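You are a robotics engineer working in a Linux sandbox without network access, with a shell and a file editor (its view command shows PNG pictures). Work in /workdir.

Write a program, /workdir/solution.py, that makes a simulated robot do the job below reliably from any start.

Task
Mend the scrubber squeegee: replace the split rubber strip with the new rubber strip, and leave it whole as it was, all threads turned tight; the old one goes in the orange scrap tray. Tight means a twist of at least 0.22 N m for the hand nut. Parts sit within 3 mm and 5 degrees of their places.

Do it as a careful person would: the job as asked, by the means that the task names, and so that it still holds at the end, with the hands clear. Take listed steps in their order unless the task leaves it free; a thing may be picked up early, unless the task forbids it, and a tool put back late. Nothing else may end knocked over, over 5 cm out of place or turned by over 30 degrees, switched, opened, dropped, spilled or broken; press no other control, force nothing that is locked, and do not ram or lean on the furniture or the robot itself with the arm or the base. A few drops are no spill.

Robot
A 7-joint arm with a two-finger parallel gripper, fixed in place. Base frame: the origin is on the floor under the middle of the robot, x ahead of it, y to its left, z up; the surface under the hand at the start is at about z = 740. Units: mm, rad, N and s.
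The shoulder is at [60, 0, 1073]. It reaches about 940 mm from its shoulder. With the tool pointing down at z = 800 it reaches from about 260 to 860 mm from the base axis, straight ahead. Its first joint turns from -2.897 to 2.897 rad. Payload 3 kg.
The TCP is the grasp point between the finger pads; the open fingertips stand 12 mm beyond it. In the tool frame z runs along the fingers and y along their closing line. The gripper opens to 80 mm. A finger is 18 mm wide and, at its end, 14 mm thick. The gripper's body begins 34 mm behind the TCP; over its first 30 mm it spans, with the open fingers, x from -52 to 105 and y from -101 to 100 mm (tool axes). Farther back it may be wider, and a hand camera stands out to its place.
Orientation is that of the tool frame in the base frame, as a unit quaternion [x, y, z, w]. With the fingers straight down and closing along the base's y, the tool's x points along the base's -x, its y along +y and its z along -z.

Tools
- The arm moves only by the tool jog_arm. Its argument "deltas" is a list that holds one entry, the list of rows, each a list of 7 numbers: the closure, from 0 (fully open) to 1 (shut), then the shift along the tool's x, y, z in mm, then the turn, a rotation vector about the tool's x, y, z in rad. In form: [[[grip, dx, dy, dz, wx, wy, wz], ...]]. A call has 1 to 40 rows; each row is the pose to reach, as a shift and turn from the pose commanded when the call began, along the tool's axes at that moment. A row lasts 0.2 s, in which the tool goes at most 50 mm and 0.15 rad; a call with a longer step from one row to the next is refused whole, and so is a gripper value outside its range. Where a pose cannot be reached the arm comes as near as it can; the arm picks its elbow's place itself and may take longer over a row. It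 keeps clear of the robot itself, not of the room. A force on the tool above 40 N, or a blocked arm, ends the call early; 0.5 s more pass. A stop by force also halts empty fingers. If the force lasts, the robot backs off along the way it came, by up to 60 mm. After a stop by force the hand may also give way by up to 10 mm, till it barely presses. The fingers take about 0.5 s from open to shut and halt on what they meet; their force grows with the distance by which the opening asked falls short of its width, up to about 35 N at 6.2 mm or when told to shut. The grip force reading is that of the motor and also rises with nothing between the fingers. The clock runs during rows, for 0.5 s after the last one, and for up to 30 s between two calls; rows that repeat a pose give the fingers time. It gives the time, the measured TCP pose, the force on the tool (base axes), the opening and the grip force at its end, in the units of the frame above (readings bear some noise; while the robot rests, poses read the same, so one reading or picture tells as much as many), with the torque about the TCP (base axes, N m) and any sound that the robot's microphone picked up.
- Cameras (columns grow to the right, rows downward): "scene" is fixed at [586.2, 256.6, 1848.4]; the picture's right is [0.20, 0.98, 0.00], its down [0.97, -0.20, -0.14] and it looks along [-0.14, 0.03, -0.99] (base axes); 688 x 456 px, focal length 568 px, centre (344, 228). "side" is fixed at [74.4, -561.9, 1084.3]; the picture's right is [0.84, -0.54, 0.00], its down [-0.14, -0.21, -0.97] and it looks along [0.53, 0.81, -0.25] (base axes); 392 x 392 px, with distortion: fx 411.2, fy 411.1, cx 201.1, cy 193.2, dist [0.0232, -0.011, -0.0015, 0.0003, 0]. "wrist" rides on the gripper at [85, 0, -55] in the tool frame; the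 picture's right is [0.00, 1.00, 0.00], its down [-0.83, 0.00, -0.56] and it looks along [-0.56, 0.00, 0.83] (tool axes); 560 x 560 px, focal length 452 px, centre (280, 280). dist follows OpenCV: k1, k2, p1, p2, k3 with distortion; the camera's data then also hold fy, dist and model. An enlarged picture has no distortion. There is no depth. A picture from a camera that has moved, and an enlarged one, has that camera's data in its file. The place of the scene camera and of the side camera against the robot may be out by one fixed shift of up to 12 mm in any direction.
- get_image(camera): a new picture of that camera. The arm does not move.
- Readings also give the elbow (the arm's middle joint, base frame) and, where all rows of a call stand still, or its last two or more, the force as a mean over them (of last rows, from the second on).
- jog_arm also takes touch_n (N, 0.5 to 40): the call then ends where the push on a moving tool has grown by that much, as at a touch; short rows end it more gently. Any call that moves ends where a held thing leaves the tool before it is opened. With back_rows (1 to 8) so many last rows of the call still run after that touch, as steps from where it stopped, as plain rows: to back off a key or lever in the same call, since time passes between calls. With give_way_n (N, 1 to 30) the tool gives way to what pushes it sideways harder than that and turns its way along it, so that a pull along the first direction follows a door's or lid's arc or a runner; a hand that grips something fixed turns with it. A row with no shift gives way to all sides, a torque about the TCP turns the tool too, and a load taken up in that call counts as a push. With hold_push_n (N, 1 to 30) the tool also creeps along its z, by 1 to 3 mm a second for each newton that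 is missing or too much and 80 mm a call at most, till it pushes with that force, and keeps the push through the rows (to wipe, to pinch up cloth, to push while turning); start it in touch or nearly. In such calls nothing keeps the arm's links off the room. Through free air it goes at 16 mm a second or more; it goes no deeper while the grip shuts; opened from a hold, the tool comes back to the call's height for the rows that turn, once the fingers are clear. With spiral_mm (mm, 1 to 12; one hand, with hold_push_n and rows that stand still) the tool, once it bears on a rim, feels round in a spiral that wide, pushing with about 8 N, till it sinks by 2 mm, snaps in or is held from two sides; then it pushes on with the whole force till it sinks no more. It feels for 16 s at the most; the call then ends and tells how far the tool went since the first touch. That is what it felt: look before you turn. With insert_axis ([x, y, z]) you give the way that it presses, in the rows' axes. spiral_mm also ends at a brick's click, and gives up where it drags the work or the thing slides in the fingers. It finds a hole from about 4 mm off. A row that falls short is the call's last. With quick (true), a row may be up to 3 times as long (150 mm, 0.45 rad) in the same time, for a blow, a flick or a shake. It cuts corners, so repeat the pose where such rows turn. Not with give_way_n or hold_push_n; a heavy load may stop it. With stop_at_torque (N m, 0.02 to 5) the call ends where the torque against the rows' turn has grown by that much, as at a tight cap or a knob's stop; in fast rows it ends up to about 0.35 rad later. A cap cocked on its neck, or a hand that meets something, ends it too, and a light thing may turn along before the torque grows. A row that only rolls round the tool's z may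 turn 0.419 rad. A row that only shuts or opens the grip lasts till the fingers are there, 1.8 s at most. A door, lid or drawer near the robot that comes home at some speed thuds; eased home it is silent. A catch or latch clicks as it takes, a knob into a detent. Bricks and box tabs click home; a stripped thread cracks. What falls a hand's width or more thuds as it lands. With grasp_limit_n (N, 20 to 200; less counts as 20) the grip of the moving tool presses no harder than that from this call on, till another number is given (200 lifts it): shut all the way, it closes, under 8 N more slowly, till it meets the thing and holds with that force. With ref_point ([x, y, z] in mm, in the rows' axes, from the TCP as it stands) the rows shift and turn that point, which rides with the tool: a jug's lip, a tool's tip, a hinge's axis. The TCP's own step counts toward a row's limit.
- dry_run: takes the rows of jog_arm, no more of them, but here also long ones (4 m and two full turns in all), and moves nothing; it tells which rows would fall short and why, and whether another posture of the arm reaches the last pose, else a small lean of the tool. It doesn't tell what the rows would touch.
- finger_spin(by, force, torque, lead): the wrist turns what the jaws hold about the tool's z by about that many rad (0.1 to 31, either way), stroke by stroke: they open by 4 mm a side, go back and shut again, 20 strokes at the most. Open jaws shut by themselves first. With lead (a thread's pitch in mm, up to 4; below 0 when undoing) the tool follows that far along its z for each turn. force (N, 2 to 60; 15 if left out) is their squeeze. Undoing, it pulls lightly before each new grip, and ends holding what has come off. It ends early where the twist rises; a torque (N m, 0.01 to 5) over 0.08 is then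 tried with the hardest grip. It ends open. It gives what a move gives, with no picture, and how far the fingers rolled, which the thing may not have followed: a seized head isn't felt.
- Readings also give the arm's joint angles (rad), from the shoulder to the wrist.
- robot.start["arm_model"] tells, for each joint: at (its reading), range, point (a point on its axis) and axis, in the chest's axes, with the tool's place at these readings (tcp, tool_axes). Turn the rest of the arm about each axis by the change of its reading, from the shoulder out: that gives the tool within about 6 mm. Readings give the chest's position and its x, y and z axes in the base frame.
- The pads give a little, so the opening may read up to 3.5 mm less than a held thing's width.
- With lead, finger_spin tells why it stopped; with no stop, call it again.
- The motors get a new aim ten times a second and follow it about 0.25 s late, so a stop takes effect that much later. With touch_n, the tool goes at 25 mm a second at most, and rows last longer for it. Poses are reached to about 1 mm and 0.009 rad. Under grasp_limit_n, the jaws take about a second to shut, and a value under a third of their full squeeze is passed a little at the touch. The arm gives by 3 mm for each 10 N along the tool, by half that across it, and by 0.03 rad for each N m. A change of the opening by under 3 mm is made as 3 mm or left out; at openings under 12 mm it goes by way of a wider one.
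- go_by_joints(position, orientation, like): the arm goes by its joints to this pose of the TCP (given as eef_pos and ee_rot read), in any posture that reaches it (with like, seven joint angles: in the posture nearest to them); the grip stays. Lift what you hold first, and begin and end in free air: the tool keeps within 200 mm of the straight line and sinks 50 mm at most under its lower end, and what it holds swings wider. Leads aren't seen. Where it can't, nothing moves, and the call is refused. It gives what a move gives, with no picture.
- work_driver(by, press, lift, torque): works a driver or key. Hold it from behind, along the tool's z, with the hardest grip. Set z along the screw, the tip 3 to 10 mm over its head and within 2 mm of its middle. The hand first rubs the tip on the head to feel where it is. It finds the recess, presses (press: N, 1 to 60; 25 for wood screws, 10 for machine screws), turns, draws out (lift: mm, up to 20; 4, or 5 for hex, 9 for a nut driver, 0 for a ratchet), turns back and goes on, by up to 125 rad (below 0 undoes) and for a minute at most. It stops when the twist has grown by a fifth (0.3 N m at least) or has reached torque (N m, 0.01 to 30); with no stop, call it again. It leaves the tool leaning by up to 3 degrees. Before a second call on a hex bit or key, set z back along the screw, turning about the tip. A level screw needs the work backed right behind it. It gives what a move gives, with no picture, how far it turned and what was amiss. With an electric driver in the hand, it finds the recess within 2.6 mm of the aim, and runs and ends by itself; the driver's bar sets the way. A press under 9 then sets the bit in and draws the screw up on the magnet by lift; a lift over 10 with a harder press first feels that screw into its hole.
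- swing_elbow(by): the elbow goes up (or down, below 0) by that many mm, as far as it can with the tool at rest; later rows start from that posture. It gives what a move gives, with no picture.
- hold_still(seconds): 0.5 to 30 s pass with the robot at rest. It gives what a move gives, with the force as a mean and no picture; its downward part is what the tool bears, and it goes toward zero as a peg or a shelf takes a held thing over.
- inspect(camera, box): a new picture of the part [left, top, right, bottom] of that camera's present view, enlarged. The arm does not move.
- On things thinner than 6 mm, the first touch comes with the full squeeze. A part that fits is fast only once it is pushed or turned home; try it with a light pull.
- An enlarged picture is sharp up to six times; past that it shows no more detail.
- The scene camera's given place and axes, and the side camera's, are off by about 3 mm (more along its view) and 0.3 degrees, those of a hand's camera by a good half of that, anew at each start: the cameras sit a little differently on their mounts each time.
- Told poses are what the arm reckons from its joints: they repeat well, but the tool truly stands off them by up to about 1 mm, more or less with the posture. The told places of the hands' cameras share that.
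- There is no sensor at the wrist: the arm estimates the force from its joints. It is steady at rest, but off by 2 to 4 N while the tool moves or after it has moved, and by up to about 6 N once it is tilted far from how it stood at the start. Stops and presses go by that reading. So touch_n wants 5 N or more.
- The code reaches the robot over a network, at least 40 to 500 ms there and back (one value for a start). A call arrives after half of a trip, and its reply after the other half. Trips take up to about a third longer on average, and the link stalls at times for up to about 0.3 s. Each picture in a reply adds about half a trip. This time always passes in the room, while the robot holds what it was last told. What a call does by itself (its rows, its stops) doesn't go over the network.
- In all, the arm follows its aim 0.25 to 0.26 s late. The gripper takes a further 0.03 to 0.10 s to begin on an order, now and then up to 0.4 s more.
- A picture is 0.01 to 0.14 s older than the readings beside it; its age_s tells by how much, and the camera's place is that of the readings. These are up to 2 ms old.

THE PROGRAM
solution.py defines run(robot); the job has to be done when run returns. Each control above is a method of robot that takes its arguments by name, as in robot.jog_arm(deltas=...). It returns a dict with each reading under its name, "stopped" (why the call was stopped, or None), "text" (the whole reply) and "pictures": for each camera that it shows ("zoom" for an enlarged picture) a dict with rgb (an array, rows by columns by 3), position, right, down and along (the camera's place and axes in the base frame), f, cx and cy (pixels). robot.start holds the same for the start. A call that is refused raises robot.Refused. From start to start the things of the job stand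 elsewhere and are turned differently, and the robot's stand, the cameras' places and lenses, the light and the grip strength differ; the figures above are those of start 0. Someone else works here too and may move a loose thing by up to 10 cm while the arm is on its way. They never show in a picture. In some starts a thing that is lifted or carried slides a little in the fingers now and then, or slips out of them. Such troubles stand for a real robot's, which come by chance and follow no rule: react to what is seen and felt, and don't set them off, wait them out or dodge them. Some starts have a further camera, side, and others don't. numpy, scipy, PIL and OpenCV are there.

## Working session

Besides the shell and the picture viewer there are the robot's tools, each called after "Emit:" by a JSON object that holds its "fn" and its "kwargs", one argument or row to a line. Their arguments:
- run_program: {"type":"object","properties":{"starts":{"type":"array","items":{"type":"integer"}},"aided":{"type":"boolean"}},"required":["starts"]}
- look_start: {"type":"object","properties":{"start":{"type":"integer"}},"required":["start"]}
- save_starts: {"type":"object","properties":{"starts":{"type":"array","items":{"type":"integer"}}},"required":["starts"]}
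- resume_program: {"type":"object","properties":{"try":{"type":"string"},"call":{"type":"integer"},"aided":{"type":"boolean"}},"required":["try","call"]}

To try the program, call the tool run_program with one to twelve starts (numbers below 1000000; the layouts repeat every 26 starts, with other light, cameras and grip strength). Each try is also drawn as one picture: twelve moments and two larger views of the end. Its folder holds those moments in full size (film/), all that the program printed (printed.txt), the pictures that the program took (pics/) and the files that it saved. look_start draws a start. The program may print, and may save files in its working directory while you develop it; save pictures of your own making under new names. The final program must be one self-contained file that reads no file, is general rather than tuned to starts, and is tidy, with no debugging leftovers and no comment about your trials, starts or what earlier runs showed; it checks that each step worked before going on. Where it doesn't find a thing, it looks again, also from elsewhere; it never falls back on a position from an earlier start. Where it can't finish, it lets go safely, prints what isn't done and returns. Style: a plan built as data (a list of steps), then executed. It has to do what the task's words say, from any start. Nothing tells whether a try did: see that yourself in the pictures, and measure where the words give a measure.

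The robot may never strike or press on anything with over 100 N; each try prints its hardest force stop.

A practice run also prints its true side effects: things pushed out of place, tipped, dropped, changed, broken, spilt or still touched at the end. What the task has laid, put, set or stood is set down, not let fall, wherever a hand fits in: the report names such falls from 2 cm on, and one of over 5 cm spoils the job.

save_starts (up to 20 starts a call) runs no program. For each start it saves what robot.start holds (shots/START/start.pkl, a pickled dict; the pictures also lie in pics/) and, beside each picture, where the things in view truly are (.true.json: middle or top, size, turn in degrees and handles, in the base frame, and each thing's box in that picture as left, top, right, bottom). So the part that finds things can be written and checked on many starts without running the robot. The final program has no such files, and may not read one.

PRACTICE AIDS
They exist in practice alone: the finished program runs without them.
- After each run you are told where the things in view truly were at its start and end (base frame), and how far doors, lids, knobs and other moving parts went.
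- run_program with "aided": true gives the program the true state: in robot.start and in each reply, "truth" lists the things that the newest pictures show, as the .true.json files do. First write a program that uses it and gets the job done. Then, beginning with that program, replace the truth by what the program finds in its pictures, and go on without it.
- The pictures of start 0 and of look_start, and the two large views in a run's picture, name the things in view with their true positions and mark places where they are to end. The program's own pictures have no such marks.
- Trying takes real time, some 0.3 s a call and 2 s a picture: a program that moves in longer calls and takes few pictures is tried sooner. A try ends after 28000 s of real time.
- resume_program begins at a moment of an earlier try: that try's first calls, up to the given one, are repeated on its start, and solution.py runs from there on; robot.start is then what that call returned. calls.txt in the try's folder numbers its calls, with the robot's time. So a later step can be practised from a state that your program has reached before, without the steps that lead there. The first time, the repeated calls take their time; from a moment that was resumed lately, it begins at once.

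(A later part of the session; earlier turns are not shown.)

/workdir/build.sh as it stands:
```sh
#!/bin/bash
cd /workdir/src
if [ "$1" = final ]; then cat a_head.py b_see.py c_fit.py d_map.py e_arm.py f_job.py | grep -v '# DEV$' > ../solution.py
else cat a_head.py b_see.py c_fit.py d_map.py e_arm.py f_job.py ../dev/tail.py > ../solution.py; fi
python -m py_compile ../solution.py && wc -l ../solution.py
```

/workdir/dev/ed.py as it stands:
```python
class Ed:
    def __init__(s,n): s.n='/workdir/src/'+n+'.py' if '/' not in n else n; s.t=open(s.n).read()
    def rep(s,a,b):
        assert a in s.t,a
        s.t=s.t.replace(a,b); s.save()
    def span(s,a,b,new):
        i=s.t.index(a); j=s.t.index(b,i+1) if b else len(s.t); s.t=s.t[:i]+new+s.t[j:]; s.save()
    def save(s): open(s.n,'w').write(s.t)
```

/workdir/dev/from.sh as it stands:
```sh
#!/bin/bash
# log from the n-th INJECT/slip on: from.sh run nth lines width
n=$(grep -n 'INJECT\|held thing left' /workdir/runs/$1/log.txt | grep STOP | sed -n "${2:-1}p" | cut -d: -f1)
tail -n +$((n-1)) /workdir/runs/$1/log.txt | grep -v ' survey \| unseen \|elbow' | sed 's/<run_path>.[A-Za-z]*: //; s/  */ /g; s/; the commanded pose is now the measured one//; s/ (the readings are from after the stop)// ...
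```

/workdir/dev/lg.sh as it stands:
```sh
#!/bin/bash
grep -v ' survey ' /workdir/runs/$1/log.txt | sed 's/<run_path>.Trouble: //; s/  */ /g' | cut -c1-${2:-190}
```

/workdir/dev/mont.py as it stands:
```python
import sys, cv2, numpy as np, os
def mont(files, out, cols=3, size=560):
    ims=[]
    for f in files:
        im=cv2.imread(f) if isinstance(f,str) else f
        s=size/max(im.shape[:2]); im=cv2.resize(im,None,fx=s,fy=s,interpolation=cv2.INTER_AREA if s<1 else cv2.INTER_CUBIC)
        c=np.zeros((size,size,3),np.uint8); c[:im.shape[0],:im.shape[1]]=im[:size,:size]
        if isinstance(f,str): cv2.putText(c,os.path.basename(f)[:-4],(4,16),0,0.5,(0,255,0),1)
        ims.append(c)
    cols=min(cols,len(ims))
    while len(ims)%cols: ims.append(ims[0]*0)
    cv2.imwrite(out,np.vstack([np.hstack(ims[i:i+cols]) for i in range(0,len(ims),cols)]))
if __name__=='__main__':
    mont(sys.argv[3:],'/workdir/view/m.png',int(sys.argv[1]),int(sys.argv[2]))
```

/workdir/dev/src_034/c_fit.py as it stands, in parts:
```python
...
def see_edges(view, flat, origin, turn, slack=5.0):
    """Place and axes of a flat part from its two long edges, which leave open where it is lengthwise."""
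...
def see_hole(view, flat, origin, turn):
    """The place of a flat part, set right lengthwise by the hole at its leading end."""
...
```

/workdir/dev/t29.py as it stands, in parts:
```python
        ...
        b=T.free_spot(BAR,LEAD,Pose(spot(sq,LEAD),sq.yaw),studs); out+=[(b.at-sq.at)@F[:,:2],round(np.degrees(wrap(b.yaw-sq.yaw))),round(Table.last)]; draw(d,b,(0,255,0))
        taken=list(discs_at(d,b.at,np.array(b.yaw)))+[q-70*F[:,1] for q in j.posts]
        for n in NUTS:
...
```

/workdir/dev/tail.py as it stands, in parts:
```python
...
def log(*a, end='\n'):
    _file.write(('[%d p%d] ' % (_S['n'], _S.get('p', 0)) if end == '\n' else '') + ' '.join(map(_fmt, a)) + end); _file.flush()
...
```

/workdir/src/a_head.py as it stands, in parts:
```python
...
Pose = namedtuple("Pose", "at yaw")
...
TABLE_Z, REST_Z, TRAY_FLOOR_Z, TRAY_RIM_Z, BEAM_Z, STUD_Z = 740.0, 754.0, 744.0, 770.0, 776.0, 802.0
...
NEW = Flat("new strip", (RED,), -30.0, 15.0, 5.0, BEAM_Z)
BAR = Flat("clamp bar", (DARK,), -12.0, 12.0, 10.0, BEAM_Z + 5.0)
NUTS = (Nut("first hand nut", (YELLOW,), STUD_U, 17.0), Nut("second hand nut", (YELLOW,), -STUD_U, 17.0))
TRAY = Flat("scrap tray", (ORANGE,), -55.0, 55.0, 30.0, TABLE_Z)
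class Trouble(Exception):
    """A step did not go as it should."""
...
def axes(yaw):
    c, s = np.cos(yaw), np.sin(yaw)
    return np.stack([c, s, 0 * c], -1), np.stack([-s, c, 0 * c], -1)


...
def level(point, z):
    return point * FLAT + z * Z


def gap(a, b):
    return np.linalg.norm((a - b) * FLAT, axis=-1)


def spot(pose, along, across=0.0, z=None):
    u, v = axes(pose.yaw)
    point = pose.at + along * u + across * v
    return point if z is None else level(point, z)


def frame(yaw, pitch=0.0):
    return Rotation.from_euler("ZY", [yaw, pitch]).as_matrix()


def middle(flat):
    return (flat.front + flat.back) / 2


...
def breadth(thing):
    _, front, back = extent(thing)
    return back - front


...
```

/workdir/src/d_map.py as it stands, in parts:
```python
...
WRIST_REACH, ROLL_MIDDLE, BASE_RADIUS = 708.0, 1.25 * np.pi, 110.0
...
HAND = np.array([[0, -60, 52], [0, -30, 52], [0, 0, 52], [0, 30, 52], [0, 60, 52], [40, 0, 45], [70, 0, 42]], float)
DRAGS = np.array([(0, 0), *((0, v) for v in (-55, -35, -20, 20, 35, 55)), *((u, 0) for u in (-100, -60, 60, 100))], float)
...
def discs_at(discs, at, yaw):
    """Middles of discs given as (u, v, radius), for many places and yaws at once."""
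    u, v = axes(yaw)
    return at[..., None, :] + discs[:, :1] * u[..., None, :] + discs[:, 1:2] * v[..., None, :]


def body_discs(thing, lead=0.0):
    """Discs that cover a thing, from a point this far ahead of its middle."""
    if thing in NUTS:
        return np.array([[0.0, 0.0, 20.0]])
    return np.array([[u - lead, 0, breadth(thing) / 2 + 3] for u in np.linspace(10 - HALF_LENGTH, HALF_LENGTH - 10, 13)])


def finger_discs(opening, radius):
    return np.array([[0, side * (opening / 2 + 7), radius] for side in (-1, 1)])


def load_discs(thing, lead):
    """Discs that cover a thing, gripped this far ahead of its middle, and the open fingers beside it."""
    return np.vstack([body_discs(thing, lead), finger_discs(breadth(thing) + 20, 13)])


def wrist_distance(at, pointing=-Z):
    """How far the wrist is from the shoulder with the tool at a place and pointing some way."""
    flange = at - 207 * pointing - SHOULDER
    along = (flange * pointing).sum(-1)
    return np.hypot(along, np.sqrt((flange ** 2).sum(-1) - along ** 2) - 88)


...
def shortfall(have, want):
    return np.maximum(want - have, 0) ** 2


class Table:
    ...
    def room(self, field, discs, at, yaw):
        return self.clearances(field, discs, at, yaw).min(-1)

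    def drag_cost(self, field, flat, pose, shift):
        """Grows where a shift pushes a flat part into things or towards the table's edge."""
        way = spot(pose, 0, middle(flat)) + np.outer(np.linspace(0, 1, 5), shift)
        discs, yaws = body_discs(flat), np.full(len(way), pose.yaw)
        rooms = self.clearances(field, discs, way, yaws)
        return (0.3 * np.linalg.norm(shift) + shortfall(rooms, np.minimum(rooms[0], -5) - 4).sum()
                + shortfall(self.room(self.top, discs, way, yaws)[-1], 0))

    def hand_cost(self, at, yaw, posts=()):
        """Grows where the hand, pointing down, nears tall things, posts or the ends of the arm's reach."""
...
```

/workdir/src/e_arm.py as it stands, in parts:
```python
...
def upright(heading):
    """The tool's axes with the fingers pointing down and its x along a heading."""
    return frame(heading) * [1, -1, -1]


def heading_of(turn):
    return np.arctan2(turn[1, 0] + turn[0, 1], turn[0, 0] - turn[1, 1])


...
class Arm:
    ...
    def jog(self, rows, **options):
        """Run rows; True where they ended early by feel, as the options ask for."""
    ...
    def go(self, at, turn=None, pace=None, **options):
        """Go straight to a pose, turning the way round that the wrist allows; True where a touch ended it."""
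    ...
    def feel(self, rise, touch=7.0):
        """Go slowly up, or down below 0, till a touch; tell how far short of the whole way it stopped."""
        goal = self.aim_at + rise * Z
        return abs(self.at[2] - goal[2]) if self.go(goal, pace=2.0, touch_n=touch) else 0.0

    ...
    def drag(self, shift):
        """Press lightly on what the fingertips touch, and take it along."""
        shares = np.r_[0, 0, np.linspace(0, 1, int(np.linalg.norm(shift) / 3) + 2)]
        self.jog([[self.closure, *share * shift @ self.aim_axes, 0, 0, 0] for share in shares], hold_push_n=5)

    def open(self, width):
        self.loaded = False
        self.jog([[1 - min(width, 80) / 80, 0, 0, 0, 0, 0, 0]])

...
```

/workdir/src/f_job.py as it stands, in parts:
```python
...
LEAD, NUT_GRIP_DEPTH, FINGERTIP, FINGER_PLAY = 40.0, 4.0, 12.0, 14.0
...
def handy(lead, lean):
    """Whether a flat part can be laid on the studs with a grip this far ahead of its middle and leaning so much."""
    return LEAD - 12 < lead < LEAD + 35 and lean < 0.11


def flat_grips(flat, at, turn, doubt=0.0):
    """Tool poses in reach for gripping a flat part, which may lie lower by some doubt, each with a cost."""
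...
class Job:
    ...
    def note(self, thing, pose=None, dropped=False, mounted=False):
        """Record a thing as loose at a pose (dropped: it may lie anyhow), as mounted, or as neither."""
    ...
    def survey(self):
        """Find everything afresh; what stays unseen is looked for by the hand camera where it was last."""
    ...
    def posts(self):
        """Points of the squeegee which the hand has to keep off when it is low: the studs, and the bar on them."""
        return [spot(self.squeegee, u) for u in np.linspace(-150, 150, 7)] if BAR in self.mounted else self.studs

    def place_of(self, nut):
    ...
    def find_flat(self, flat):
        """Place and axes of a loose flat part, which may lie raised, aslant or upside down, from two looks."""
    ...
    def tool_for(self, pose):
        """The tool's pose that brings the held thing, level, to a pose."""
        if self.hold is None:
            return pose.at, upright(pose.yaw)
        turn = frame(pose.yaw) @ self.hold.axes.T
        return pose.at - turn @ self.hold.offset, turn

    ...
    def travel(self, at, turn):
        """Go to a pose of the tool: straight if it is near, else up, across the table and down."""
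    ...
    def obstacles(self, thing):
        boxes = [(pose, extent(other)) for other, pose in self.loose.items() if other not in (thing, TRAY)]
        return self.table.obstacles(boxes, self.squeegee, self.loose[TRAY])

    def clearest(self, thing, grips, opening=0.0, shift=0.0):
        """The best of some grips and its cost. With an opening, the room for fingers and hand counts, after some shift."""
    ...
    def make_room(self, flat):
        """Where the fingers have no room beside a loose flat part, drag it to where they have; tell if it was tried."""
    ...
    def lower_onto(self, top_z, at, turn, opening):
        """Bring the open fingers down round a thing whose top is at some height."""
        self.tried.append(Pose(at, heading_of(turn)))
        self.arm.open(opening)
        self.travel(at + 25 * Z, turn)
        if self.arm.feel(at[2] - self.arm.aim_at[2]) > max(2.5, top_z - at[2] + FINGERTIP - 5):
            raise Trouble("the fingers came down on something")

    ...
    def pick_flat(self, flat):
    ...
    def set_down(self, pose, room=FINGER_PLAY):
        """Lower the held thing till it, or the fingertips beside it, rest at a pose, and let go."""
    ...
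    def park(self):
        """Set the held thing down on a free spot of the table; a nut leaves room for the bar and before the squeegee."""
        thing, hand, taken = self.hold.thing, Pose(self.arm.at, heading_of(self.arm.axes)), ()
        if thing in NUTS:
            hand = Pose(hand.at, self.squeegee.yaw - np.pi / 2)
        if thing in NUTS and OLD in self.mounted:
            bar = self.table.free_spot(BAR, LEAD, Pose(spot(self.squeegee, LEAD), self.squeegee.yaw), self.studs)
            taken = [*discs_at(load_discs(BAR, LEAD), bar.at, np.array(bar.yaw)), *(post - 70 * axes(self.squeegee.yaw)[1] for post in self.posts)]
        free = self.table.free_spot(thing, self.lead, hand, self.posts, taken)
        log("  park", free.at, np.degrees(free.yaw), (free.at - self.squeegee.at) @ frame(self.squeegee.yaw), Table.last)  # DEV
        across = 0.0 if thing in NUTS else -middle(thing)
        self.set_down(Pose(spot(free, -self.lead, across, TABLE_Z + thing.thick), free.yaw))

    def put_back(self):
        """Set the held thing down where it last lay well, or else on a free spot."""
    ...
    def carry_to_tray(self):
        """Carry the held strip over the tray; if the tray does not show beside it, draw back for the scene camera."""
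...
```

```bash
cd /workdir/src; PYTHONPATH=../dev python - <<'E'
from ed import Ed
d=Ed('d_map')
d.rep("cost = cost + 3 * shortfall((gap(middles, post) - HAND[:, 2]).min(-1), 28)","cost = cost + 12 * shortfall((gap(middles, post) - HAND[:, 2]).min(-1), 12)")
d.rep('''            cost = (4 * shortfall(room, 12) + 0.2 *''','''            headroom = np.minimum(*(self.room(self.headroom, discs, places + share * (source.at - places), yaws - share * turn) for share in (0, 0.5)))
            cost = (4 * shortfall(room, 12) + shortfall(headroom, 20) + 0.2 *''')
d.rep('''(78.0, 15.0, 58.0))
''','''(78.0, 15.0, 58.0))
REST_PARTS = ((0.0, (125.0, -17.0, 2.0)), (-125.0, (10.0, -43.0, 28.0)), (125.0, (10.0, -43.0, 28.0)))
''')

e=Ed('e_arm')
e.rep('''        self.jog([[1, 0, 0, 0, 0, 0, 0]])
        if not least < self.width < most:
            raise Trouble(f"the fingers shut to {self.width} mm, which is not the part's width")
''','''        opening = 80 * (1 - self.closure)
        self.jog([[1, 0, 0, 0, 0, 0, 0]])
        width = self.width
        if not least < width < most:
            self.open(opening)
            raise Trouble(f"the fingers shut to {width} mm, which is not the part's width")
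''')

c=Ed('c_fit')
c.rep('''def fit_mount(''','''def see_flipped(view, flat, origin, turn):
    """Place and axes of a strip that lies upside down: it shows no wear, and its holes lie on the other side."""
    origin, turn = see_edges(view, flat._replace(worn=0.0), origin, turn, 7.0)
    across = 2 * middle(flat) * turn[:, 1]
    origin = see_hole(view, flat, origin + across, turn)
    return (origin, turn @ frame(np.pi)) if flat is NEW else (origin - across, turn)


def fit_mount(''')

f=Ed('f_job')
f.rep('''            if flat is NEW:
                with suppress(Unseen):
                    at, turn = see_hole(low, flat, at + 2 * middle(flat) * turn[:, 1], turn), turn @ frame(np.pi)
''','''            with suppress(Unseen):
                at, turn = see_flipped(low, flat, at, turn)
''')
f.rep('''        if pose and not dropped and thing not in self.dropped:
            self.homes[thing] = pose
''','')
f.rep('''dropped=fell and raised)
''','''dropped=fell and raised)
        if raised and not fell:
            self.homes[flat] = self.loose[flat]
''')
f.rep("product([LEAD, 55, 70, 90, *range","product([LEAD, 30, 55, 70, 90, *range")
f.rep("10.0 if flat in self.dropped else 0.0)","flat.thick if flat in self.dropped else 0.0)")
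f.rep('''if other not in (thing, TRAY)]
        return self.table''','''if other not in (thing, TRAY)]
        rest = self.homes.get(NEW)
        if rest and rest.at[2] > REST_Z:
            boxes += [(Pose(spot(rest, u), rest.yaw), box) for u, box in REST_PARTS]
        return self.table''')
f.rep("if thing in self.dropped or thing is not NEW:","if not self.on_rest(thing):")
f.rep('''    def seat(self, flat):''','''    def on_rest(self, thing):
        return thing is NEW and thing not in self.dropped and self.loose[NEW].at[2] > REST_Z

    def seat(self, flat):''')
f.span('    def make_room(','    def lower_onto(','''    def make_room(self, flat):
        """Where there is no room to grip a flat part that lies low, drag it to where there is; tell if it was tried."""
        arm, pose = self.arm, self.loose[flat]
        grips, field = list(flat_grips(flat, pose.at, frame(pose.yaw))), self.obstacles(flat)
        shifts = DRAGS @ np.array(axes(pose.yaw))
        costs = [self.clearest(flat, grips, breadth(flat) + FINGER_PLAY, shift)[2] + self.table.drag_cost(field, flat, pose, shift)
                 for shift in shifts]
        costs[0] += 1000 if len(self.tried) > 1 else -250
        log("  drag costs", np.round(costs))  # DEV
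        shift = shifts[np.argmin(costs)]
        if not shift.any() or pose.at[2] > TRAY_RIM_Z - 5:
            return False
        along, turns = np.mgrid[-80:81:20, 0:4].reshape(2, -1)
        places, headings = spot(pose, along[:, None], middle(flat), pose.at[2] + FINGERTIP), pose.yaw + turns * np.pi / 2
        costs = np.abs(along) + sum(self.table.hand_cost(places + share * shift, headings, self.posts) for share in np.linspace(0, 1, 4))
        costs += 4 * shortfall(self.table.room(field, finger_discs(0, 9), places, headings), 4)
        best = costs.argmin()
        log("  press", along[best], turns[best], costs[best])  # DEV
        if costs[best] > 3000:
            return False
        self.travel(level(places[best], STUD_Z + 2 * FINGERTIP), upright(headings[best]))
        arm.open(0)
        if 1 < arm.feel(TABLE_Z + FINGERTIP + 1 - arm.aim_at[2], touch=6) < BEAM_Z - TABLE_Z - 4:
            arm.drag(shift)
            self.note(flat, Pose(pose.at + shift, pose.yaw), dropped=True)
        arm.go(arm.aim_at + 30 * Z)
        arm.open(80)
        self.tried.clear()
        return True

    def find_free(self, flat):
        """Place and axes of a loose flat part, once there is room to grip it."""
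        for _ in range(3):
            try:
                at, turn = self.find_flat(flat)
            except Unseen:
                if flat not in self.dropped or not self.make_room(flat):
                    raise
            else:
                if flat in self.mounted or self.on_rest(flat) or not self.make_room(flat):
                    return at, turn
        return self.find_flat(flat)

''')
f.rep('''        arm.loaded = True
        if arm.feel(30, touch=10):
            arm.feel(tool_at[2] - arm.aim_at[2])
            self.hold = None
            raise Trouble(f"the {thing.name} does not come free")
        self.note(thing)
        self.tried.clear()
''','''        arm.loaded, tried, self.tried = True, self.tried, []
        if arm.feel(30, touch=10):
            arm.feel(tool_at[2] - arm.aim_at[2])
            self.hold, self.tried = None, tried
            raise Trouble(f"the {thing.name} does not come free")
        self.note(thing)
''')
f.rep('''        self.note(thing, pose)
        if at[2] < lowest:''','''        self.note(thing, pose)
        self.homes[thing] = pose
        if at[2] < lowest:''')
f.rep('''            taken = [*discs_at(''','''            self.homes[BAR] = Pose(spot(bar, -LEAD, 0, TABLE_Z + BAR.thick), bar.yaw)
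            taken = [*discs_at(''')
f.span('    def put_back(','    def carry_to_tray(','''    def put_back(self):
        """Set the held thing down at its own place, if that is still free and in reach, or else on a free spot."""
        thing = self.hold.thing
        if thing in self.homes:
            home = self.homes[thing]
            at, turn = self.tool_for(home)
            others = [pose.at for other, pose in self.loose.items() if other in NUTS]
            middles = discs_at(body_discs(thing), home.at, np.array(home.yaw))
            free = all(gap(middles, other).min() > 38 for other in others)
            free &= all((gap(discs_at(HAND, at, np.array(heading_of(turn))), post) > HAND[:, 2]).all() for post in self.posts)
            if free and wrist_distance(at, turn[:, 2]) < WRIST_REACH + 2:
                return self.set_down(home)
        return self.park()

''')
f.rep('''        if BAR in self.mounted or BAR in self.dropped:
            self.pick_flat(BAR)
            self.park()
''','''        if BAR in self.mounted:
            self.pick_flat(BAR)
            self.park()
        elif BAR in self.dropped:
            self.pick_flat(BAR)
            self.put_back()
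''')
f.rep('''        if not handy(self.lead, self.lean):
            self.park()
            self.survey()
''','''        if not handy(self.lead, self.lean):
            self.put_back()
            self.survey()
''')
E
cd ..; ./build.sh; python dev/t29.py | cut -c1-90
```

```text
1565 ../solution.py
0 (35, 26) [  36 -144] 0 145 [180 132] 217 [-228   72] 148
1 (35, 27) [  36 -144] 0 145 [120 120] 136 [-204   84] 177
2 (27, 28) [  36 -144] 0 145 [216 -84] 189 [ -96 -204] 204
3 (27, 29) [  36 -144] 0 145 [ 108 -204] 204 [ -36 -204] 270
4 (27, 30) [  48 -108] 0 234 [120 120] 129 [-36 120] 162
5 (35, 31) [ -48 -108] 0 346 [168 108] 176 [-228  -12] 280
6 (27, 32) [ -36 -108] 0 598 [192 108] 165 [-216  -24] 204
7 (27, 33) [  36 -144] 0 145 [216 -24] 203 [-216  -84] 189
8 (35, 34) [-240  120] 70 405 [ 72 120] 130 [-120  120] 129
9 (27, 35) [  36 -132] 0 146 [228  72] 148 [-216 -120] 219
10 (27, 36) [  36 -144] 0 145 [240 -60] 152 [228  72] 342
11 (27, 37) [ -36 -120] 0 190 [120 120] 141 [-228 -180] 246
12 (23, 12) [  36 -144] 0 146 [156 120] 216 [-204   96] 161
13 (35, 117) [  36 -144] 0 145 [ 180 -192] 291 [-216  -84] 182
14 (23, 14) [  36 -144] 0 145 [ 108 -204] 204 [-204   96] 159
15 (26, 15) [  60 -132] 0 176 [ 72 120] 130 [-36 120] 258
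16 (24, 16) [  12 -132] 0 158 [228 -48] 161 [-216  -24] 202
17 (24, 17) [ -36 -108] 0 287 [120 120] 129 [-36 120] 160
18 (26, 18) [  36 -144] 0 145 [204 -84] 195 [-216  -96] 176
19 (26, 19) [  36 -144] 0 145 [240 -60] 152 [ -96 -204] 204
20 (26, 20) [-276   36] -80 430 [120 120] 129 [-120  120] 129
21 (26, 21) [  36 -132] 0 139 [228  72] 148 [-204 -180] 208
22 (35, 100) [  36 -132] 0 139 [ 108 -192] 192 [ -96 -192] 192
23 (26, 23) [  36 -132] 0 155 [180  96] 204 [-216  -72] 203
25 (35, 129) [-36 -96] 0 269 [240 -72] 236 [-252   60] 163
```

```bash
cd /workdir/src; PYTHONPATH=../dev python - <<'E'
from ed import Ed
f=Ed('f_job')
f.rep('''        return [spot(self.squeegee, u) for u in np.linspace(-150, 150, 7)] if BAR in self.mounted else self.studs
''','''        bar = [spot(self.squeegee, u, v) for u, v in product(np.linspace(-150, 150, 7), (-16, 16))]
        return bar if BAR in self.mounted else self.studs
''')
f.rep('''            taken = [*discs_at(load_discs(BAR, LEAD), bar.at, np.array(bar.yaw)), *(post - 70 * axes(self.squeegee.yaw)[1] for post in self.posts)]
''','''            taken = [*discs_at(load_discs(BAR, LEAD), bar.at, bar.yaw), *(spot(self.squeegee, u, -70) for u in range(-150, 151, 50))]
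''')
f.rep("home.at, np.array(home.yaw))","home.at, home.yaw)")
f.rep("discs_at(HAND, at, np.array(heading_of(turn)))","discs_at(HAND, at, heading_of(turn))")
t=Ed('/workdir/dev/t29.py'); t.rep('[q-70*F[:,1] for q in j.posts]','[spot(sq,u,-70) for u in range(-150,151,50)]')
E
cd ..; ./build.sh; python dev/t29.py | cut -c1-90; python - <<'E'
exec(open('/workdir/dev/lib.py').read())
print(discs_at(HAND,np.zeros(3),0.3).shape, discs_at(HAND,np.zeros(3),np.float64(0.3)).shape)
E
```

```text
1566 ../solution.py
0 (35, 26) [  36 -144] 0 145 [180 132] 217 [-228  -96] 160
1 (35, 27) [  36 -144] 0 145 [144 132] 196 [-204   84] 177
2 (27, 28) [  36 -144] 0 145 [216 -84] 189 [ -96 -204] 204
3 (27, 29) [  36 -144] 0 145 [ 108 -204] 204 [ -36 -204] 270
4 (27, 30) [  48 -108] 0 234 [ 96 144] 144 [  0 132] 187
5 (35, 31) [ -48 -108] 0 346 [180 108] 203 [-228  -12] 280
6 (27, 32) [ -36 -108] 0 598 [192 108] 165 [-216  -36] 262
7 (27, 33) [  36 -144] 0 145 [216 -36] 208 [-216  -84] 189
8 (35, 34) [-240  120] 70 405 [108 132] 158 [-108  144] 144
9 (27, 35) [  36 -132] 0 146 [216  84] 154 [-216 -120] 219
10 (27, 36) [  36 -144] 0 145 [ 216 -108] 158 [240  72] 350
11 (27, 37) [ -36 -120] 0 190 [240 -24] 184 [-228 -180] 246
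12 (23, 12) [  36 -144] 0 146 [252 240] 284 [-204   96] 161
13 (35, 117) [  36 -144] 0 145 [ 180 -192] 291 [-216  -84] 182
14 (23, 14) [  36 -144] 0 145 [ 108 -204] 204 [-204   96] 159
15 (26, 15) [  60 -132] 0 176 [ 60 132] 257 [-324 -168] 280
16 (24, 16) [  12 -132] 0 158 [228 -96] 163 [-228  -60] 225
17 (24, 17) [ -36 -108] 0 287 [ 96 144] 144 [  0 132] 189
18 (26, 18) [  36 -144] 0 145 [204 -84] 195 [-216  -96] 176
19 (26, 19) [  36 -144] 0 145 [ 216 -108] 158 [ -96 -204] 204
20 (26, 20) [-276   36] -80 430 [ 96 144] 144 [-96 144] 144
21 (26, 21) [  36 -132] 0 139 [228 -96] 160 [-204 -180] 208
22 (35, 100) [  36 -132] 0 139 [ 108 -192] 192 [ -96 -192] 192
23 (26, 23) [  36 -132] 0 155 [180  96] 204 [-216  -72] 203
25 (35, 129) [-36 -96] 0 269 [240 -72] 239 [-264   60] 175
(7, 3) (7, 3)
```

Emit:
{"fn": "run_program", "kwargs": {
  "starts": [34,100,105,117,129,28,30,32],
  "aided": true
}}

```text
start 34: the program ran to its end; ended at 582 s after 311 calls; force stops 1, the hardest at 40 N; side effects: none; picture: runs/036_start34/film.png
truly, at the start (base frame, mm): scrubber squeegee middle [366.0, -167.0, 771.0], turned -138.0 degrees; new rubber strip middle [685.0, 70.0, 756.0], turned 136.0 degrees; clamp bar middle [356.0, -157.0, 786.0], turned -138.0 degrees; hand nut middle [430.0, -90.0, 799.0], turned -138.0 degrees; hand nut middle [282.0, -225.0, 799.0], turned -138.0 degrees; split rubber strip middle [351.0, -152.0, 778.0], turned -138.0 degrees; orange scrap tray top [234.0, -413.0, 744.0], turned -128.0 degrees
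truly, at the end (base frame, mm): scrubber squeegee middle [369.0, -165.0, 771.0], turned -138.0 degrees; new rubber strip middle [685.0, 70.0, 756.0], turned 136.0 degrees; clamp bar middle [601.0, -44.0, 745.0], turned -68.0 degrees; hand nut middle [537.0, -189.0, 748.0], turned 65.0 degrees; hand nut middle [376.0, -319.0, 748.0], turned 130.0 degrees; split rubber strip middle [338.0, -166.0, 798.0], turned -138.0 degrees; orange scrap tray top [234.0, -413.0, 744.0], turned -128.0 degrees; scrap tray middle [234.0, -413.0, 755.0], turned -128.0 degrees; squeegee leaflet middle [672.0, -350.0, 873.0], turned -154.0 degrees
take off the second hand nut: stopped in row 1: the force on the tool passed its limit at 40 N (the readings are from after the stop); the commanded pose is now the measured one
take off the clamp bar: the part slipped out of the fingers
take off the clamp bar: the part slipped out of the fingers
put the split strip in the scrap tray: the part slipped out of the fingers
put the split strip in the scrap tray: the edges of the split strip are not where they should be
put the split strip in the scrap tray: the look at the split strip makes no sense
put the split strip in the scrap tray: the look at the split strip makes no sense
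put the split strip in the scrap tray: the look at the split strip makes no sense
put the split strip in the scrap tray: the look at the split strip makes no sense
put the split strip in the scrap tray: the look at the split strip makes no sense
put the split strip in the scrap tray: the look at the split strip makes no sense
put the split strip in the scrap tray: the look at the split strip makes no sense
put the split strip in the scrap tray: the look at the split strip makes no sense
Not done: put the split strip in the scrap tray; lay the new strip on the studs; lay the clamp bar on the studs; screw the first hand nut on tight; screw the second hand nut on tight; stand clear

start 100: the program ran to its end; ended at 519 s after 278 calls; force stops 0; side effects: split strip was dropped, not set down; picture: runs/036_start100/film.png
truly, at the start (base frame, mm): scrubber squeegee middle [751.0, -217.0, 771.0], turned -128.0 degrees; new rubber strip middle [929.0, 37.0, 756.0], turned 142.0 degrees; clamp bar middle [740.0, -208.0, 786.0], turned -128.0 degrees; hand nut middle [801.0, -129.0, 799.0], turned -128.0 degrees; hand nut middle [679.0, -288.0, 799.0], turned -128.0 degrees; split rubber strip middle [734.0, -204.0, 778.0], turned -128.0 degrees; orange scrap tray top [445.0, -352.0, 744.0], turned -149.0 degrees
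truly, at the end (base frame, mm): scrubber squeegee middle [749.0, -217.0, 771.0], turned -128.0 degrees; new rubber strip middle [929.0, 37.0, 756.0], turned 142.0 degrees; clamp bar middle [646.0, -133.0, 745.0], turned -128.0 degrees; hand nut middle [645.0, -16.0, 748.0], turned -102.0 degrees; hand nut middle [523.0, -177.0, 748.0], turned -64.0 degrees; split rubber strip middle [712.0, -190.0, 760.0], turned -128.0 degrees; orange scrap tray top [445.0, -352.0, 744.0], turned -149.0 degrees; squeegee leaflet middle [873.0, -378.0, 873.0], turned -136.0 degrees; scrap tray middle [445.0, -352.0, 755.0], turned -149.0 degrees; strip rest middle [929.0, 37.0, 747.0], turned 142.0 degrees
put the split strip in the scrap tray: the part slipped out of the fingers
put the split strip in the scrap tray: the look at the split strip makes no sense
put the split strip in the scrap tray: the look at the split strip makes no sense
put the split strip in the scrap tray: the look at the split strip makes no sense
put the split strip in the scrap tray: the look at the split strip makes no sense
put the split strip in the scrap tray: the look at the split strip makes no sense
put the split strip in the scrap tray: the look at the split strip makes no sense
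put the split strip in the scrap tray: the edges of the split strip are not where they should be
put the split strip in the scrap tray: the look at the split strip makes no sense
put the split strip in the scrap tray: the look at the split strip makes no sense
Not done: put the split strip in the scrap tray; lay the new strip on the studs; lay the clamp bar on the studs; screw the first hand nut on tight; screw the second hand nut on tight; stand clear

start 105: the program ran to its end; ended at 810 s after 466 calls; force stops 4, the hardest at 54 N; side effects: none; picture: runs/036_start105/film.png
truly, at the start (base frame, mm): scrubber squeegee middle [461.0, -295.0, 771.0], turned -132.0 degrees; new rubber strip middle [658.0, -56.0, 756.0], turned 138.0 degrees; clamp bar middle [451.0, -286.0, 786.0], turned -132.0 degrees; hand nut middle [518.0, -212.0, 799.0], turned -132.0 degrees; hand nut middle [384.0, -360.0, 799.0], turned -132.0 degrees; split rubber strip middle [445.0, -281.0, 778.0], turned -132.0 degrees; orange scrap tray top [237.0, -491.0, 744.0], turned -136.0 degrees; scrap tray middle [237.0, -491.0, 755.0], turned -136.0 degrees
truly, at the end (base frame, mm): scrubber squeegee middle [462.0, -297.0, 771.0], turned -132.0 degrees; new rubber strip middle [445.0, -283.0, 778.0], turned -132.0 degrees; clamp bar middle [369.0, -208.0, 752.0], turned -132.0 degrees; hand nut middle [657.0, -180.0, 748.0], turned -109.0 degrees; hand nut middle [445.0, -490.0, 748.0], turned -43.0 degrees; split rubber strip middle [239.0, -492.0, 746.0], turned 134.0 degrees; orange scrap tray top [237.0, -491.0, 744.0], turned -136.0 degrees; scrap tray middle [237.0, -491.0, 755.0], turned -136.0 degrees; squeegee leaflet middle [711.0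, -432.0, 873.0], turned -126.0 degrees
take off the first hand nut: the part slipped out of the fingers
take off the first hand nut: stopped in row 2: the force on the tool passed its limit at 40 N (the readings are from after the stop); the commanded pose is now the measured one
take off the first hand nut: stopped in row 2: the force on the tool passed its limit at 54 N (the readings are from after the stop); the commanded pose is now the measured one
take off the first hand nut: stopped in row 2: the force on the tool passed its limit at 40 N (the readings are from after the stop); the commanded pose is now the measured one
put the split strip in the scrap tray: the part slipped out of the fingers
put the split strip in the scrap tray: stopped in row 2: the force on the tool passed its limit at 40 N (the readings are from after the stop); the commanded pose is now the measured one
put the split strip in the scrap tray: the part slipped out of the fingers
lay the clamp bar on the studs: the part slipped out of the fingers
lay the clamp bar on the studs: the part slipped out of the fingers
lay the clamp bar on the studs: the part slipped out of the fingers
lay the clamp bar on the studs: the edges of the clamp bar are not where they should be
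lay the clamp bar on the studs: the edges of the clamp bar are not where they should be
lay the clamp bar on the studs: the edges of the clamp bar are not where they should be
lay the clamp bar on the studs: the clamp bar is out of sight
lay the clamp bar on the studs: the edges of the clamp bar are not where they should be
lay the clamp bar on the studs: the clamp bar is out of sight
lay the clamp bar on the studs: the clamp bar is out of sight
Not done: lay the clamp bar on the studs; screw the first hand nut on tight; screw the second hand nut on tight; stand clear

start 117: the program ran to its end; ended at 1155 s after 761 calls; force stops 1, the hardest at 40 N; side effects: none; picture: runs/036_start117/film.png
truly, at the start (base frame, mm): scrubber squeegee middle [342.0, 543.0, 771.0], turned -41.0 degrees; new rubber strip middle [100.0, 737.0, 756.0], turned -131.0 degrees; clamp bar middle [333.0, 532.0, 786.0], turned -41.0 degrees; hand nut middle [258.0, 598.0, 799.0], turned -41.0 degrees; hand nut middle [408.0, 467.0, 799.0], turned -41.0 degrees; split rubber strip middle [328.0, 527.0, 778.0], turned -41.0 degrees; orange scrap tray top [548.0, 334.0, 744.0], turned -36.0 degrees; scrap tray middle [548.0, 334.0, 755.0], turned -36.0 degrees
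truly, at the end (base frame, mm): scrubber squeegee middle [347.0, 543.0, 771.0], turned -44.0 degrees; new rubber strip middle [332.0, 527.0, 778.0], turned -44.0 degrees; clamp bar middle [337.0, 534.0, 786.0], turned -43.0 degrees; hand nut middle [265.0, 602.0, 799.0], turned 144.0 degrees; hand nut middle [410.0, 464.0, 799.0], turned 137.0 degrees; split rubber strip middle [549.0, 334.0, 746.0], turned -126.0 degrees; orange scrap tray top [548.0, 334.0, 744.0], turned -36.0 degrees
take off the clamp bar: stopped in row 1: the force on the tool passed its limit at 40 N (the readings are from after the stop); the commanded pose is now the measured one
lay the new strip on the studs: the part slipped out of the fingers
lay the new strip on the studs: the part slipped out of the fingers
lay the new strip on the studs: the fingers came down on something
lay the new strip on the studs: the part slipped out of the fingers
lay the clamp bar on the studs: the part slipped out of the fingers
lay the clamp bar on the studs: the part slipped out of the fingers
lay the clamp bar on the studs: the part slipped out of the fingers
The squeegee is mended.

start 129: the program ran to its end; ended at 983 s after 643 calls; force stops 0; side effects: none; picture: runs/036_start129/film.png
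truly, at the start (base frame, mm): scrubber squeegee middle [210.0, 487.0, 771.0], turned -52.0 degrees; new rubber strip middle [-12.0, 819.0, 756.0], turned -144.0 degrees; clamp bar middle [199.0, 479.0, 786.0], turned -52.0 degrees; hand nut middle [137.0, 557.0, 799.0], turned -52.0 degrees; hand nut middle [261.0, 400.0, 799.0], turned -52.0 degrees; split rubber strip middle [193.0, 474.0, 778.0], turned -52.0 degrees; orange scrap tray top [496.0, 343.0, 744.0], turned -48.0 degrees
truly, at the end (base frame, mm): scrubber squeegee middle [209.0, 482.0, 771.0], turned -53.0 degrees; new rubber strip middle [192.0, 469.0, 778.0], turned -53.0 degrees; clamp bar middle [198.0, 473.0, 786.0], turned -53.0 degrees; hand nut middle [137.0, 553.0, 799.0], turned 172.0 degrees; hand nut middle [258.0, 394.0, 799.0], turned 102.0 degrees; split rubber strip middle [497.0, 344.0, 746.0], turned -137.0 degrees; orange scrap tray top [496.0, 344.0, 744.0], turned -47.0 degrees; scrap tray middle [496.0, 344.0, 755.0], turned -47.0 degrees
take off the clamp bar: the part slipped out of the fingers
put the split strip in the scrap tray: the part slipped out of the fingers
put the split strip in the scrap tray: the split strip does not lie in the tray
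lay the clamp bar on the studs: the part slipped out of the fingers
The squeegee is mended.

start 28: the program ran to its end; ended at 843 s after 548 calls; force stops 0; side effects: none; picture: runs/036_start28/film.png
truly, at the start (base frame, mm): scrubber squeegee middle [568.0, 281.0, 771.0], turned -105.0 degrees; new rubber strip middle [588.0, 509.0, 756.0], turned 164.0 degrees; clamp bar middle [555.0, 285.0, 786.0], turned -105.0 degrees; hand nut middle [580.0, 381.0, 799.0], turned -105.0 degrees; hand nut middle [529.0, 188.0, 799.0], turned -105.0 degrees; split rubber strip middle [547.0, 286.0, 778.0], turned -105.0 degrees; orange scrap tray top [470.0, -54.0, 744.0], turned -106.0 degrees; scrap tray middle [470.0, -54.0, 755.0], turned -106.0 degrees
truly, at the end (base frame, mm): scrubber squeegee middle [566.0, 285.0, 771.0], turned -105.0 degrees; new rubber strip middle [545.0, 291.0, 778.0], turned -105.0 degrees; clamp bar middle [552.0, 289.0, 786.0], turned -105.0 degrees; hand nut middle [578.0, 385.0, 799.0], turned 66.0 degrees; hand nut middle [527.0, 192.0, 799.0], turned 56.0 degrees; split rubber strip middle [471.0, -55.0, 746.0], turned 164.0 degrees; orange scrap tray top [470.0, -54.0, 744.0], turned -106.0 degrees; scrap tray middle [470.0, -54.0, 755.0], turned -106.0 degrees
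The squeegee is mended.

start 30: the program ran to its end; ended at 687 s after 331 calls; force stops 3, the hardest at 40 N; side effects: none; picture: runs/036_start30/film.png
truly, at the start (base frame, mm): scrubber squeegee middle [465.0, 328.0, 771.0], turned -106.0 degrees; new rubber strip middle [462.0, 553.0, 756.0], turned 162.0 degrees; clamp bar middle [452.0, 332.0, 786.0], turned -106.0 degrees; hand nut middle [479.0, 428.0, 799.0], turned -106.0 degrees; hand nut middle [425.0, 236.0, 799.0], turned -106.0 degrees; split rubber strip middle [445.0, 334.0, 778.0], turned -106.0 degrees; orange scrap tray top [556.0, -94.0, 744.0], turned -75.0 degrees; strip rest middle [462.0, 553.0, 747.0], turned 162.0 degrees
truly, at the end (base frame, mm): scrubber squeegee middle [466.0, 330.0, 771.0], turned -106.0 degrees; new rubber strip middle [373.0, 252.0, 742.0], turned -106.0 degrees; clamp bar middle [346.0, 350.0, 745.0], turned -106.0 degrees; hand nut middle [578.0, 297.0, 748.0], turned -108.0 degrees; hand nut middle [564.0, 201.0, 748.0], turned -83.0 degrees; split rubber strip middle [557.0, -82.0, 746.0], turned -167.0 degrees; orange scrap tray top [558.0, -84.0, 744.0], turned -77.0 degrees; scrap tray middle [558.0, -84.0, 755.0], turned -77.0 degrees
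take off the clamp bar: the part slipped out of the fingers
put the split strip in the scrap tray: the part slipped out of the fingers
lay the new strip on the studs: the part slipped out of the fingers
lay the new strip on the studs: a pose is out of reach
lay the new strip on the studs: a pose is out of reach
lay the new strip on the studs: a pose is out of reach
lay the new strip on the studs: a pose is out of reach
lay the new strip on the studs: a pose is out of reach
lay the new strip on the studs: a pose is out of reach
lay the new strip on the studs: a pose is out of reach
lay the new strip on the studs: a pose is out of reach
lay the new strip on the studs: a pose is out of reach
Not done: lay the new strip on the studs; lay the clamp bar on the studs; screw the first hand nut on tight; screw the second hand nut on tight; stand clear

start 32: the program ran to its end; ended at 844 s after 540 calls; force stops 0; side effects: none; picture: runs/036_start32/film.png
truly, at the start (base frame, mm): scrubber squeegee middle [246.0, 571.0, 771.0], turned -50.0 degrees; new rubber strip middle [35.0, 799.0, 756.0], turned -140.0 degrees; clamp bar middle [235.0, 562.0, 786.0], turned -50.0 degrees; hand nut middle [171.0, 638.0, 799.0], turned -50.0 degrees; hand nut middle [300.0, 485.0, 799.0], turned -50.0 degrees; split rubber strip middle [230.0, 557.0, 778.0], turned -50.0 degrees; orange scrap tray top [561.0, 382.0, 744.0], turned -45.0 degrees; scrap tray middle [561.0, 382.0, 755.0], turned -45.0 degrees
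truly, at the end (base frame, mm): scrubber squeegee middle [244.0, 566.0, 771.0], turned -51.0 degrees; new rubber strip middle [227.0, 554.0, 778.0], turned -51.0 degrees; clamp bar middle [233.0, 558.0, 786.0], turned -51.0 degrees; hand nut middle [74.0, 693.0, 748.0], turned -88.0 degrees; hand nut middle [295.0, 479.0, 799.0], turned -87.0 degrees; split rubber strip middle [560.0, 383.0, 746.0], turned -134.0 degrees; orange scrap tray top [561.0, 382.0, 744.0], turned -45.0 degrees; strip rest middle [35.0, 799.0, 747.0], turned -140.0 degrees; squeegee leaflet middle [408.0, 740.0, 873.0], turned -34.0 degrees
take off the clamp bar: the part slipped out of the fingers
lay the clamp bar on the studs: the part slipped out of the fingers
lay the clamp bar on the studs: the part slipped out of the fingers
lay the clamp bar on the studs: the part slipped out of the fingers
screw the second hand nut on tight: a pose is out of reach
screw the second hand nut on tight: a pose is out of reach
screw the second hand nut on tight: a pose is out of reach
screw the second hand nut on tight: a pose is out of reach
screw the second hand nut on tight: a pose is out of reach
screw the second hand nut on tight: a pose is out of reach
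screw the second hand nut on tight: a pose is out of reach
screw the second hand nut on tight: a pose is out of reach
screw the second hand nut on tight: a pose is out of reach
screw the second hand nut on tight: a pose is out of reach
Not done: screw the second hand nut on tight; stand clear
```

```bash
cd /workdir; dev/from.sh 036_start34 3 12 130; echo; dev/from.sh 036_start100 1 13 130; echo; dev/from.sh 036_start30 3 22 130; echo; dev/lg.sh 036_start32 150 | grep -A9 'STEP screw the second' | cut -c1-200; grep ' park' runs/036_start32/log.txt | head -2
```

```text
[228 p47] held split strip [-39.5 -7.79 -2.18] [-0.19 0.12 -0.24]
[230 p47] STOP INJECT [ 286.7 -234.3 840.2] [ 1. -0.1 -0.3]
[230 p47] T in hand split rubber strip [-83.86 16.09 42.25 73. ]
[230 p47] TROUBLE the part slipped out of the fingers < scrap_old_strip carry_to_tray travel go jog
[231 p47] T split rubber strip [ 338. -166. 798. -138. 73.]
[239 p49] near split strip [ 352.57 -167.94 745. ] -142.50 0.54
[239 p49] drag costs [ 530. 1057. 1095. 1319. 1550. 1314. 1112. 2018. 1650. 1578. 2360.]
[239 p49] TROUBLE the edges of the split strip are not where they should be < scrap_old_strip pick_flat find_free find_flat see_ed
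[246 p51] near split strip [ 352.6 -169.26 745. ] -143.87 0.52
[246 p51] rough [ 351.34 -167.48 718.18] [-143.21 -2.13] [10 48 10 42]
[248 p52] flat [ 354.28 -171.39 710.81] [-142.92 22.85] [ 21 77 101 122]
[248 p52] drag costs [ 530. 1183. 1616. 1844. 1454. 1273. 1096. 1986. 1634. 2649. 4239.]

[184 p36] held split strip [-41.14 -7.82 -0.44] [ 0.18 0.21 -0.07]
[186 p36] STOP INJECT [ 671.6 -238. 840.3] [ 0.4 1.5 -0.1]
[186 p36] T in hand split rubber strip [-61.81 11.2 80.24 55. ]
[186 p36] TROUBLE the part slipped out of the fingers < scrap_old_strip carry_to_tray travel go jog
[187 p36] T split rubber strip [ 712. -190. 760. -128. 55.]
[196 p38] near split strip [ 715.37 -190.96 745. ] -124.12 0.66
[196 p38] rough [ 713.88 -189.96 665.51] [-126.94 11.6 ] [110 133 47 133]
[198 p39] flat [ 721.84 -186.83 692.63] [-128.54 0.03] [95 95 96 96]
[198 p39] drag costs [ 510. 616. 615. 645. 7647. 19276. 27617. 331. 599. 546. 642.]
[198 p39] press 60 2 11689.95
[198 p39] TROUBLE the look at the split strip makes no sense < scrap_old_strip pick_flat find_free find_flat
[206 p41] near split strip [ 717.58 -192.78 745. ] -125.15 0.66
[206 p41] rough [ 714.89 -190.86 672.32] [-127.42 8.75] [107 133 55 133]

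[290 p60] studs [[479.63 430.83 802. ] [425.78 238.26 802. ]] 199.96
[291 p60] STOP INJECT [417.4 291.9 831. ] [-0.4 0.1 0.9]
[291 p60] T in hand new rubber strip [-22.72 30.94 86.16 4. ]
[291 p60] TROUBLE the part slipped out of the fingers < lay_on line_up travel go jog
[292 p60] T new rubber strip [ 393. 322. 745. -109. 4.]
[300 p62] near new strip [400.35 321.74 745. ] -108.80 0.99
[300 p62] rough [400.71 321.61 747.17] [-108.78 -0.47] [86 86 87 88]
[302 p63] flat [400.71 321.17 747.32] [-108.78 -0.5 ] [72 72 73 73]
[302 p63] drag costs [ 490. 9857. 1863. 761. 7225. 25598. 51695. 679. 618. 242. 54.]
[302 p63] press 80 3 854.96
[307 p63] STOP stopped in row 36: the force on the tool passed its limit at 40 N [338.2 161.5 757.9] [0. 1.2 1.9]
[307 p63] T new rubber strip [ 382. 287. 745. -108. 1.]
[312 p64] near new strip [389.39 284.84 745. ] -108.09 0.99
[312 p64] rough [389.65 284.76 748.73] [-108.03 -1.12] [57 58 57 57]
[314 p65] flat [389.76 285.44 746.86] [-108.03 -0.49] [74 74 73 73]
[314 p65] drag costs [ 114. 9485. 1210. 466. 6496. 22984. 49367. 630. 628. 42. 30.]
[314 p65] press 80 3 813.72
[319 p65] T new rubber strip [ 373. 252. 742. -106. 0.]
[323 p65] KEY out of reach, approached as far as the arm can row 13 (row 13: the arm would meet the robot's body; short by 4.0 mm 
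[323 p65] TROUBLE a pose is out of reach < lay_on find_free find_flat look_from travel go jog
[324 p65] KEY out of reach, approached as far as the arm can row 1 (row 1: the arm would meet the robot's body; short by 5.0 mm an
[325 p65] KEY out of reach, approached as far as the arm can row 1 (row 1: the arm would meet the robot's body; short by 5.0 mm an

[504 p105] STEP screw the second hand nut on tight
[512 p107] near second hand nut [ 68.54 701.57 757. ] 0.00 0.83
[514 p108] nut [ 66.86 702.59 757. ] [ 66.79 702.75 757.44]
[523 p110] held second hand nut [-1.2 0.15 -3.66] [ 0.1 -0.05 0. ]
[525 p110] KEY out of reach, approached as far as the arm can row 3 (row 3: the arm would meet the robot's body; short by 9.0 mm and 0.122 rad)
[525 p110] elbow [264.97 153.54 111.9 ] [ 2.3 1.07 -1. 1.55 0.99 1.09 2.07]
[525 p110] TROUBLE a pose is out of reach < carry_out screw_on_nut set_on_stud look_from travel go jog match [ 1.66 13.59]
[527 p110] KEY out of reach, approached as far as the arm can row 1 (row 1: the arm would meet the robot's body; short by 0.0 mm and 0.105 rad)
[530 p110] T hand nut [ 74. 693. 748. -88. 0.]
[532 p110] KEY out of reach, approached as far as the arm can row 2 (row 2: the arm would meet the robot's body; short by 9.0 mm and 0.0 rad)
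[72 p18]   park [441.87 484.02 755. ] -129.73 [192. 108. 15.] 165.15
[129 p26]   park [ 68.37 702.62 755. ] -190.08 [-216. -36. 15.] 264.18
```

```bash
cd /workdir; grep -h 'KEY out of reach' runs/036_start30/log.txt | head -3 | cut -c1-260; grep -h elbow runs/036_start3[02]/log.txt | cut -c1-120; python - <<'E'
import cv2,numpy as np,glob
ims=[]
for r in ('34','100','105','30','32'):
    fs=sorted(glob.glob(f'runs/036_start{r}/film/*')); ims.append(cv2.resize(cv2.imread(fs[-1]),(560,350)))
fs=sorted(glob.glob('runs/036_start105/pics/*wrist.png'),key=lambda g:int(g.split('/')[-1].split('_')[0])); ims.append(cv2.resize(cv2.imread(fs[-1])[:350],(560,350)))
cv2.imwrite('view/m.png',np.vstack([np.hstack(ims[:3]),np.hstack(ims[3:])]))
E
```

```text
[323 p65] KEY out of reach, approached as far as the arm can row 13 (row 13: the arm would meet the robot's body; short by 4.0 mm and 0.105 rad)
[324 p65] KEY out of reach, approached as far as the arm can row 1 (row 1: the arm would meet the robot's body; short by 5.0 mm and 0.0 rad)
[325 p65] KEY out of reach, approached as far as the arm can row 1 (row 1: the arm would meet the robot's body; short by 5.0 mm and 0.0 rad)
[322 p65]     elbow [-25.39 259.31 196.9 ] [ 2.4 0.9 -1.57 2.93 1.4 0.92 -0.15]
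[525 p110]     elbow [264.97 153.54 111.9 ] [ 2.3 1.07 -1. 1.55 0.99 1.09 2.07]
```

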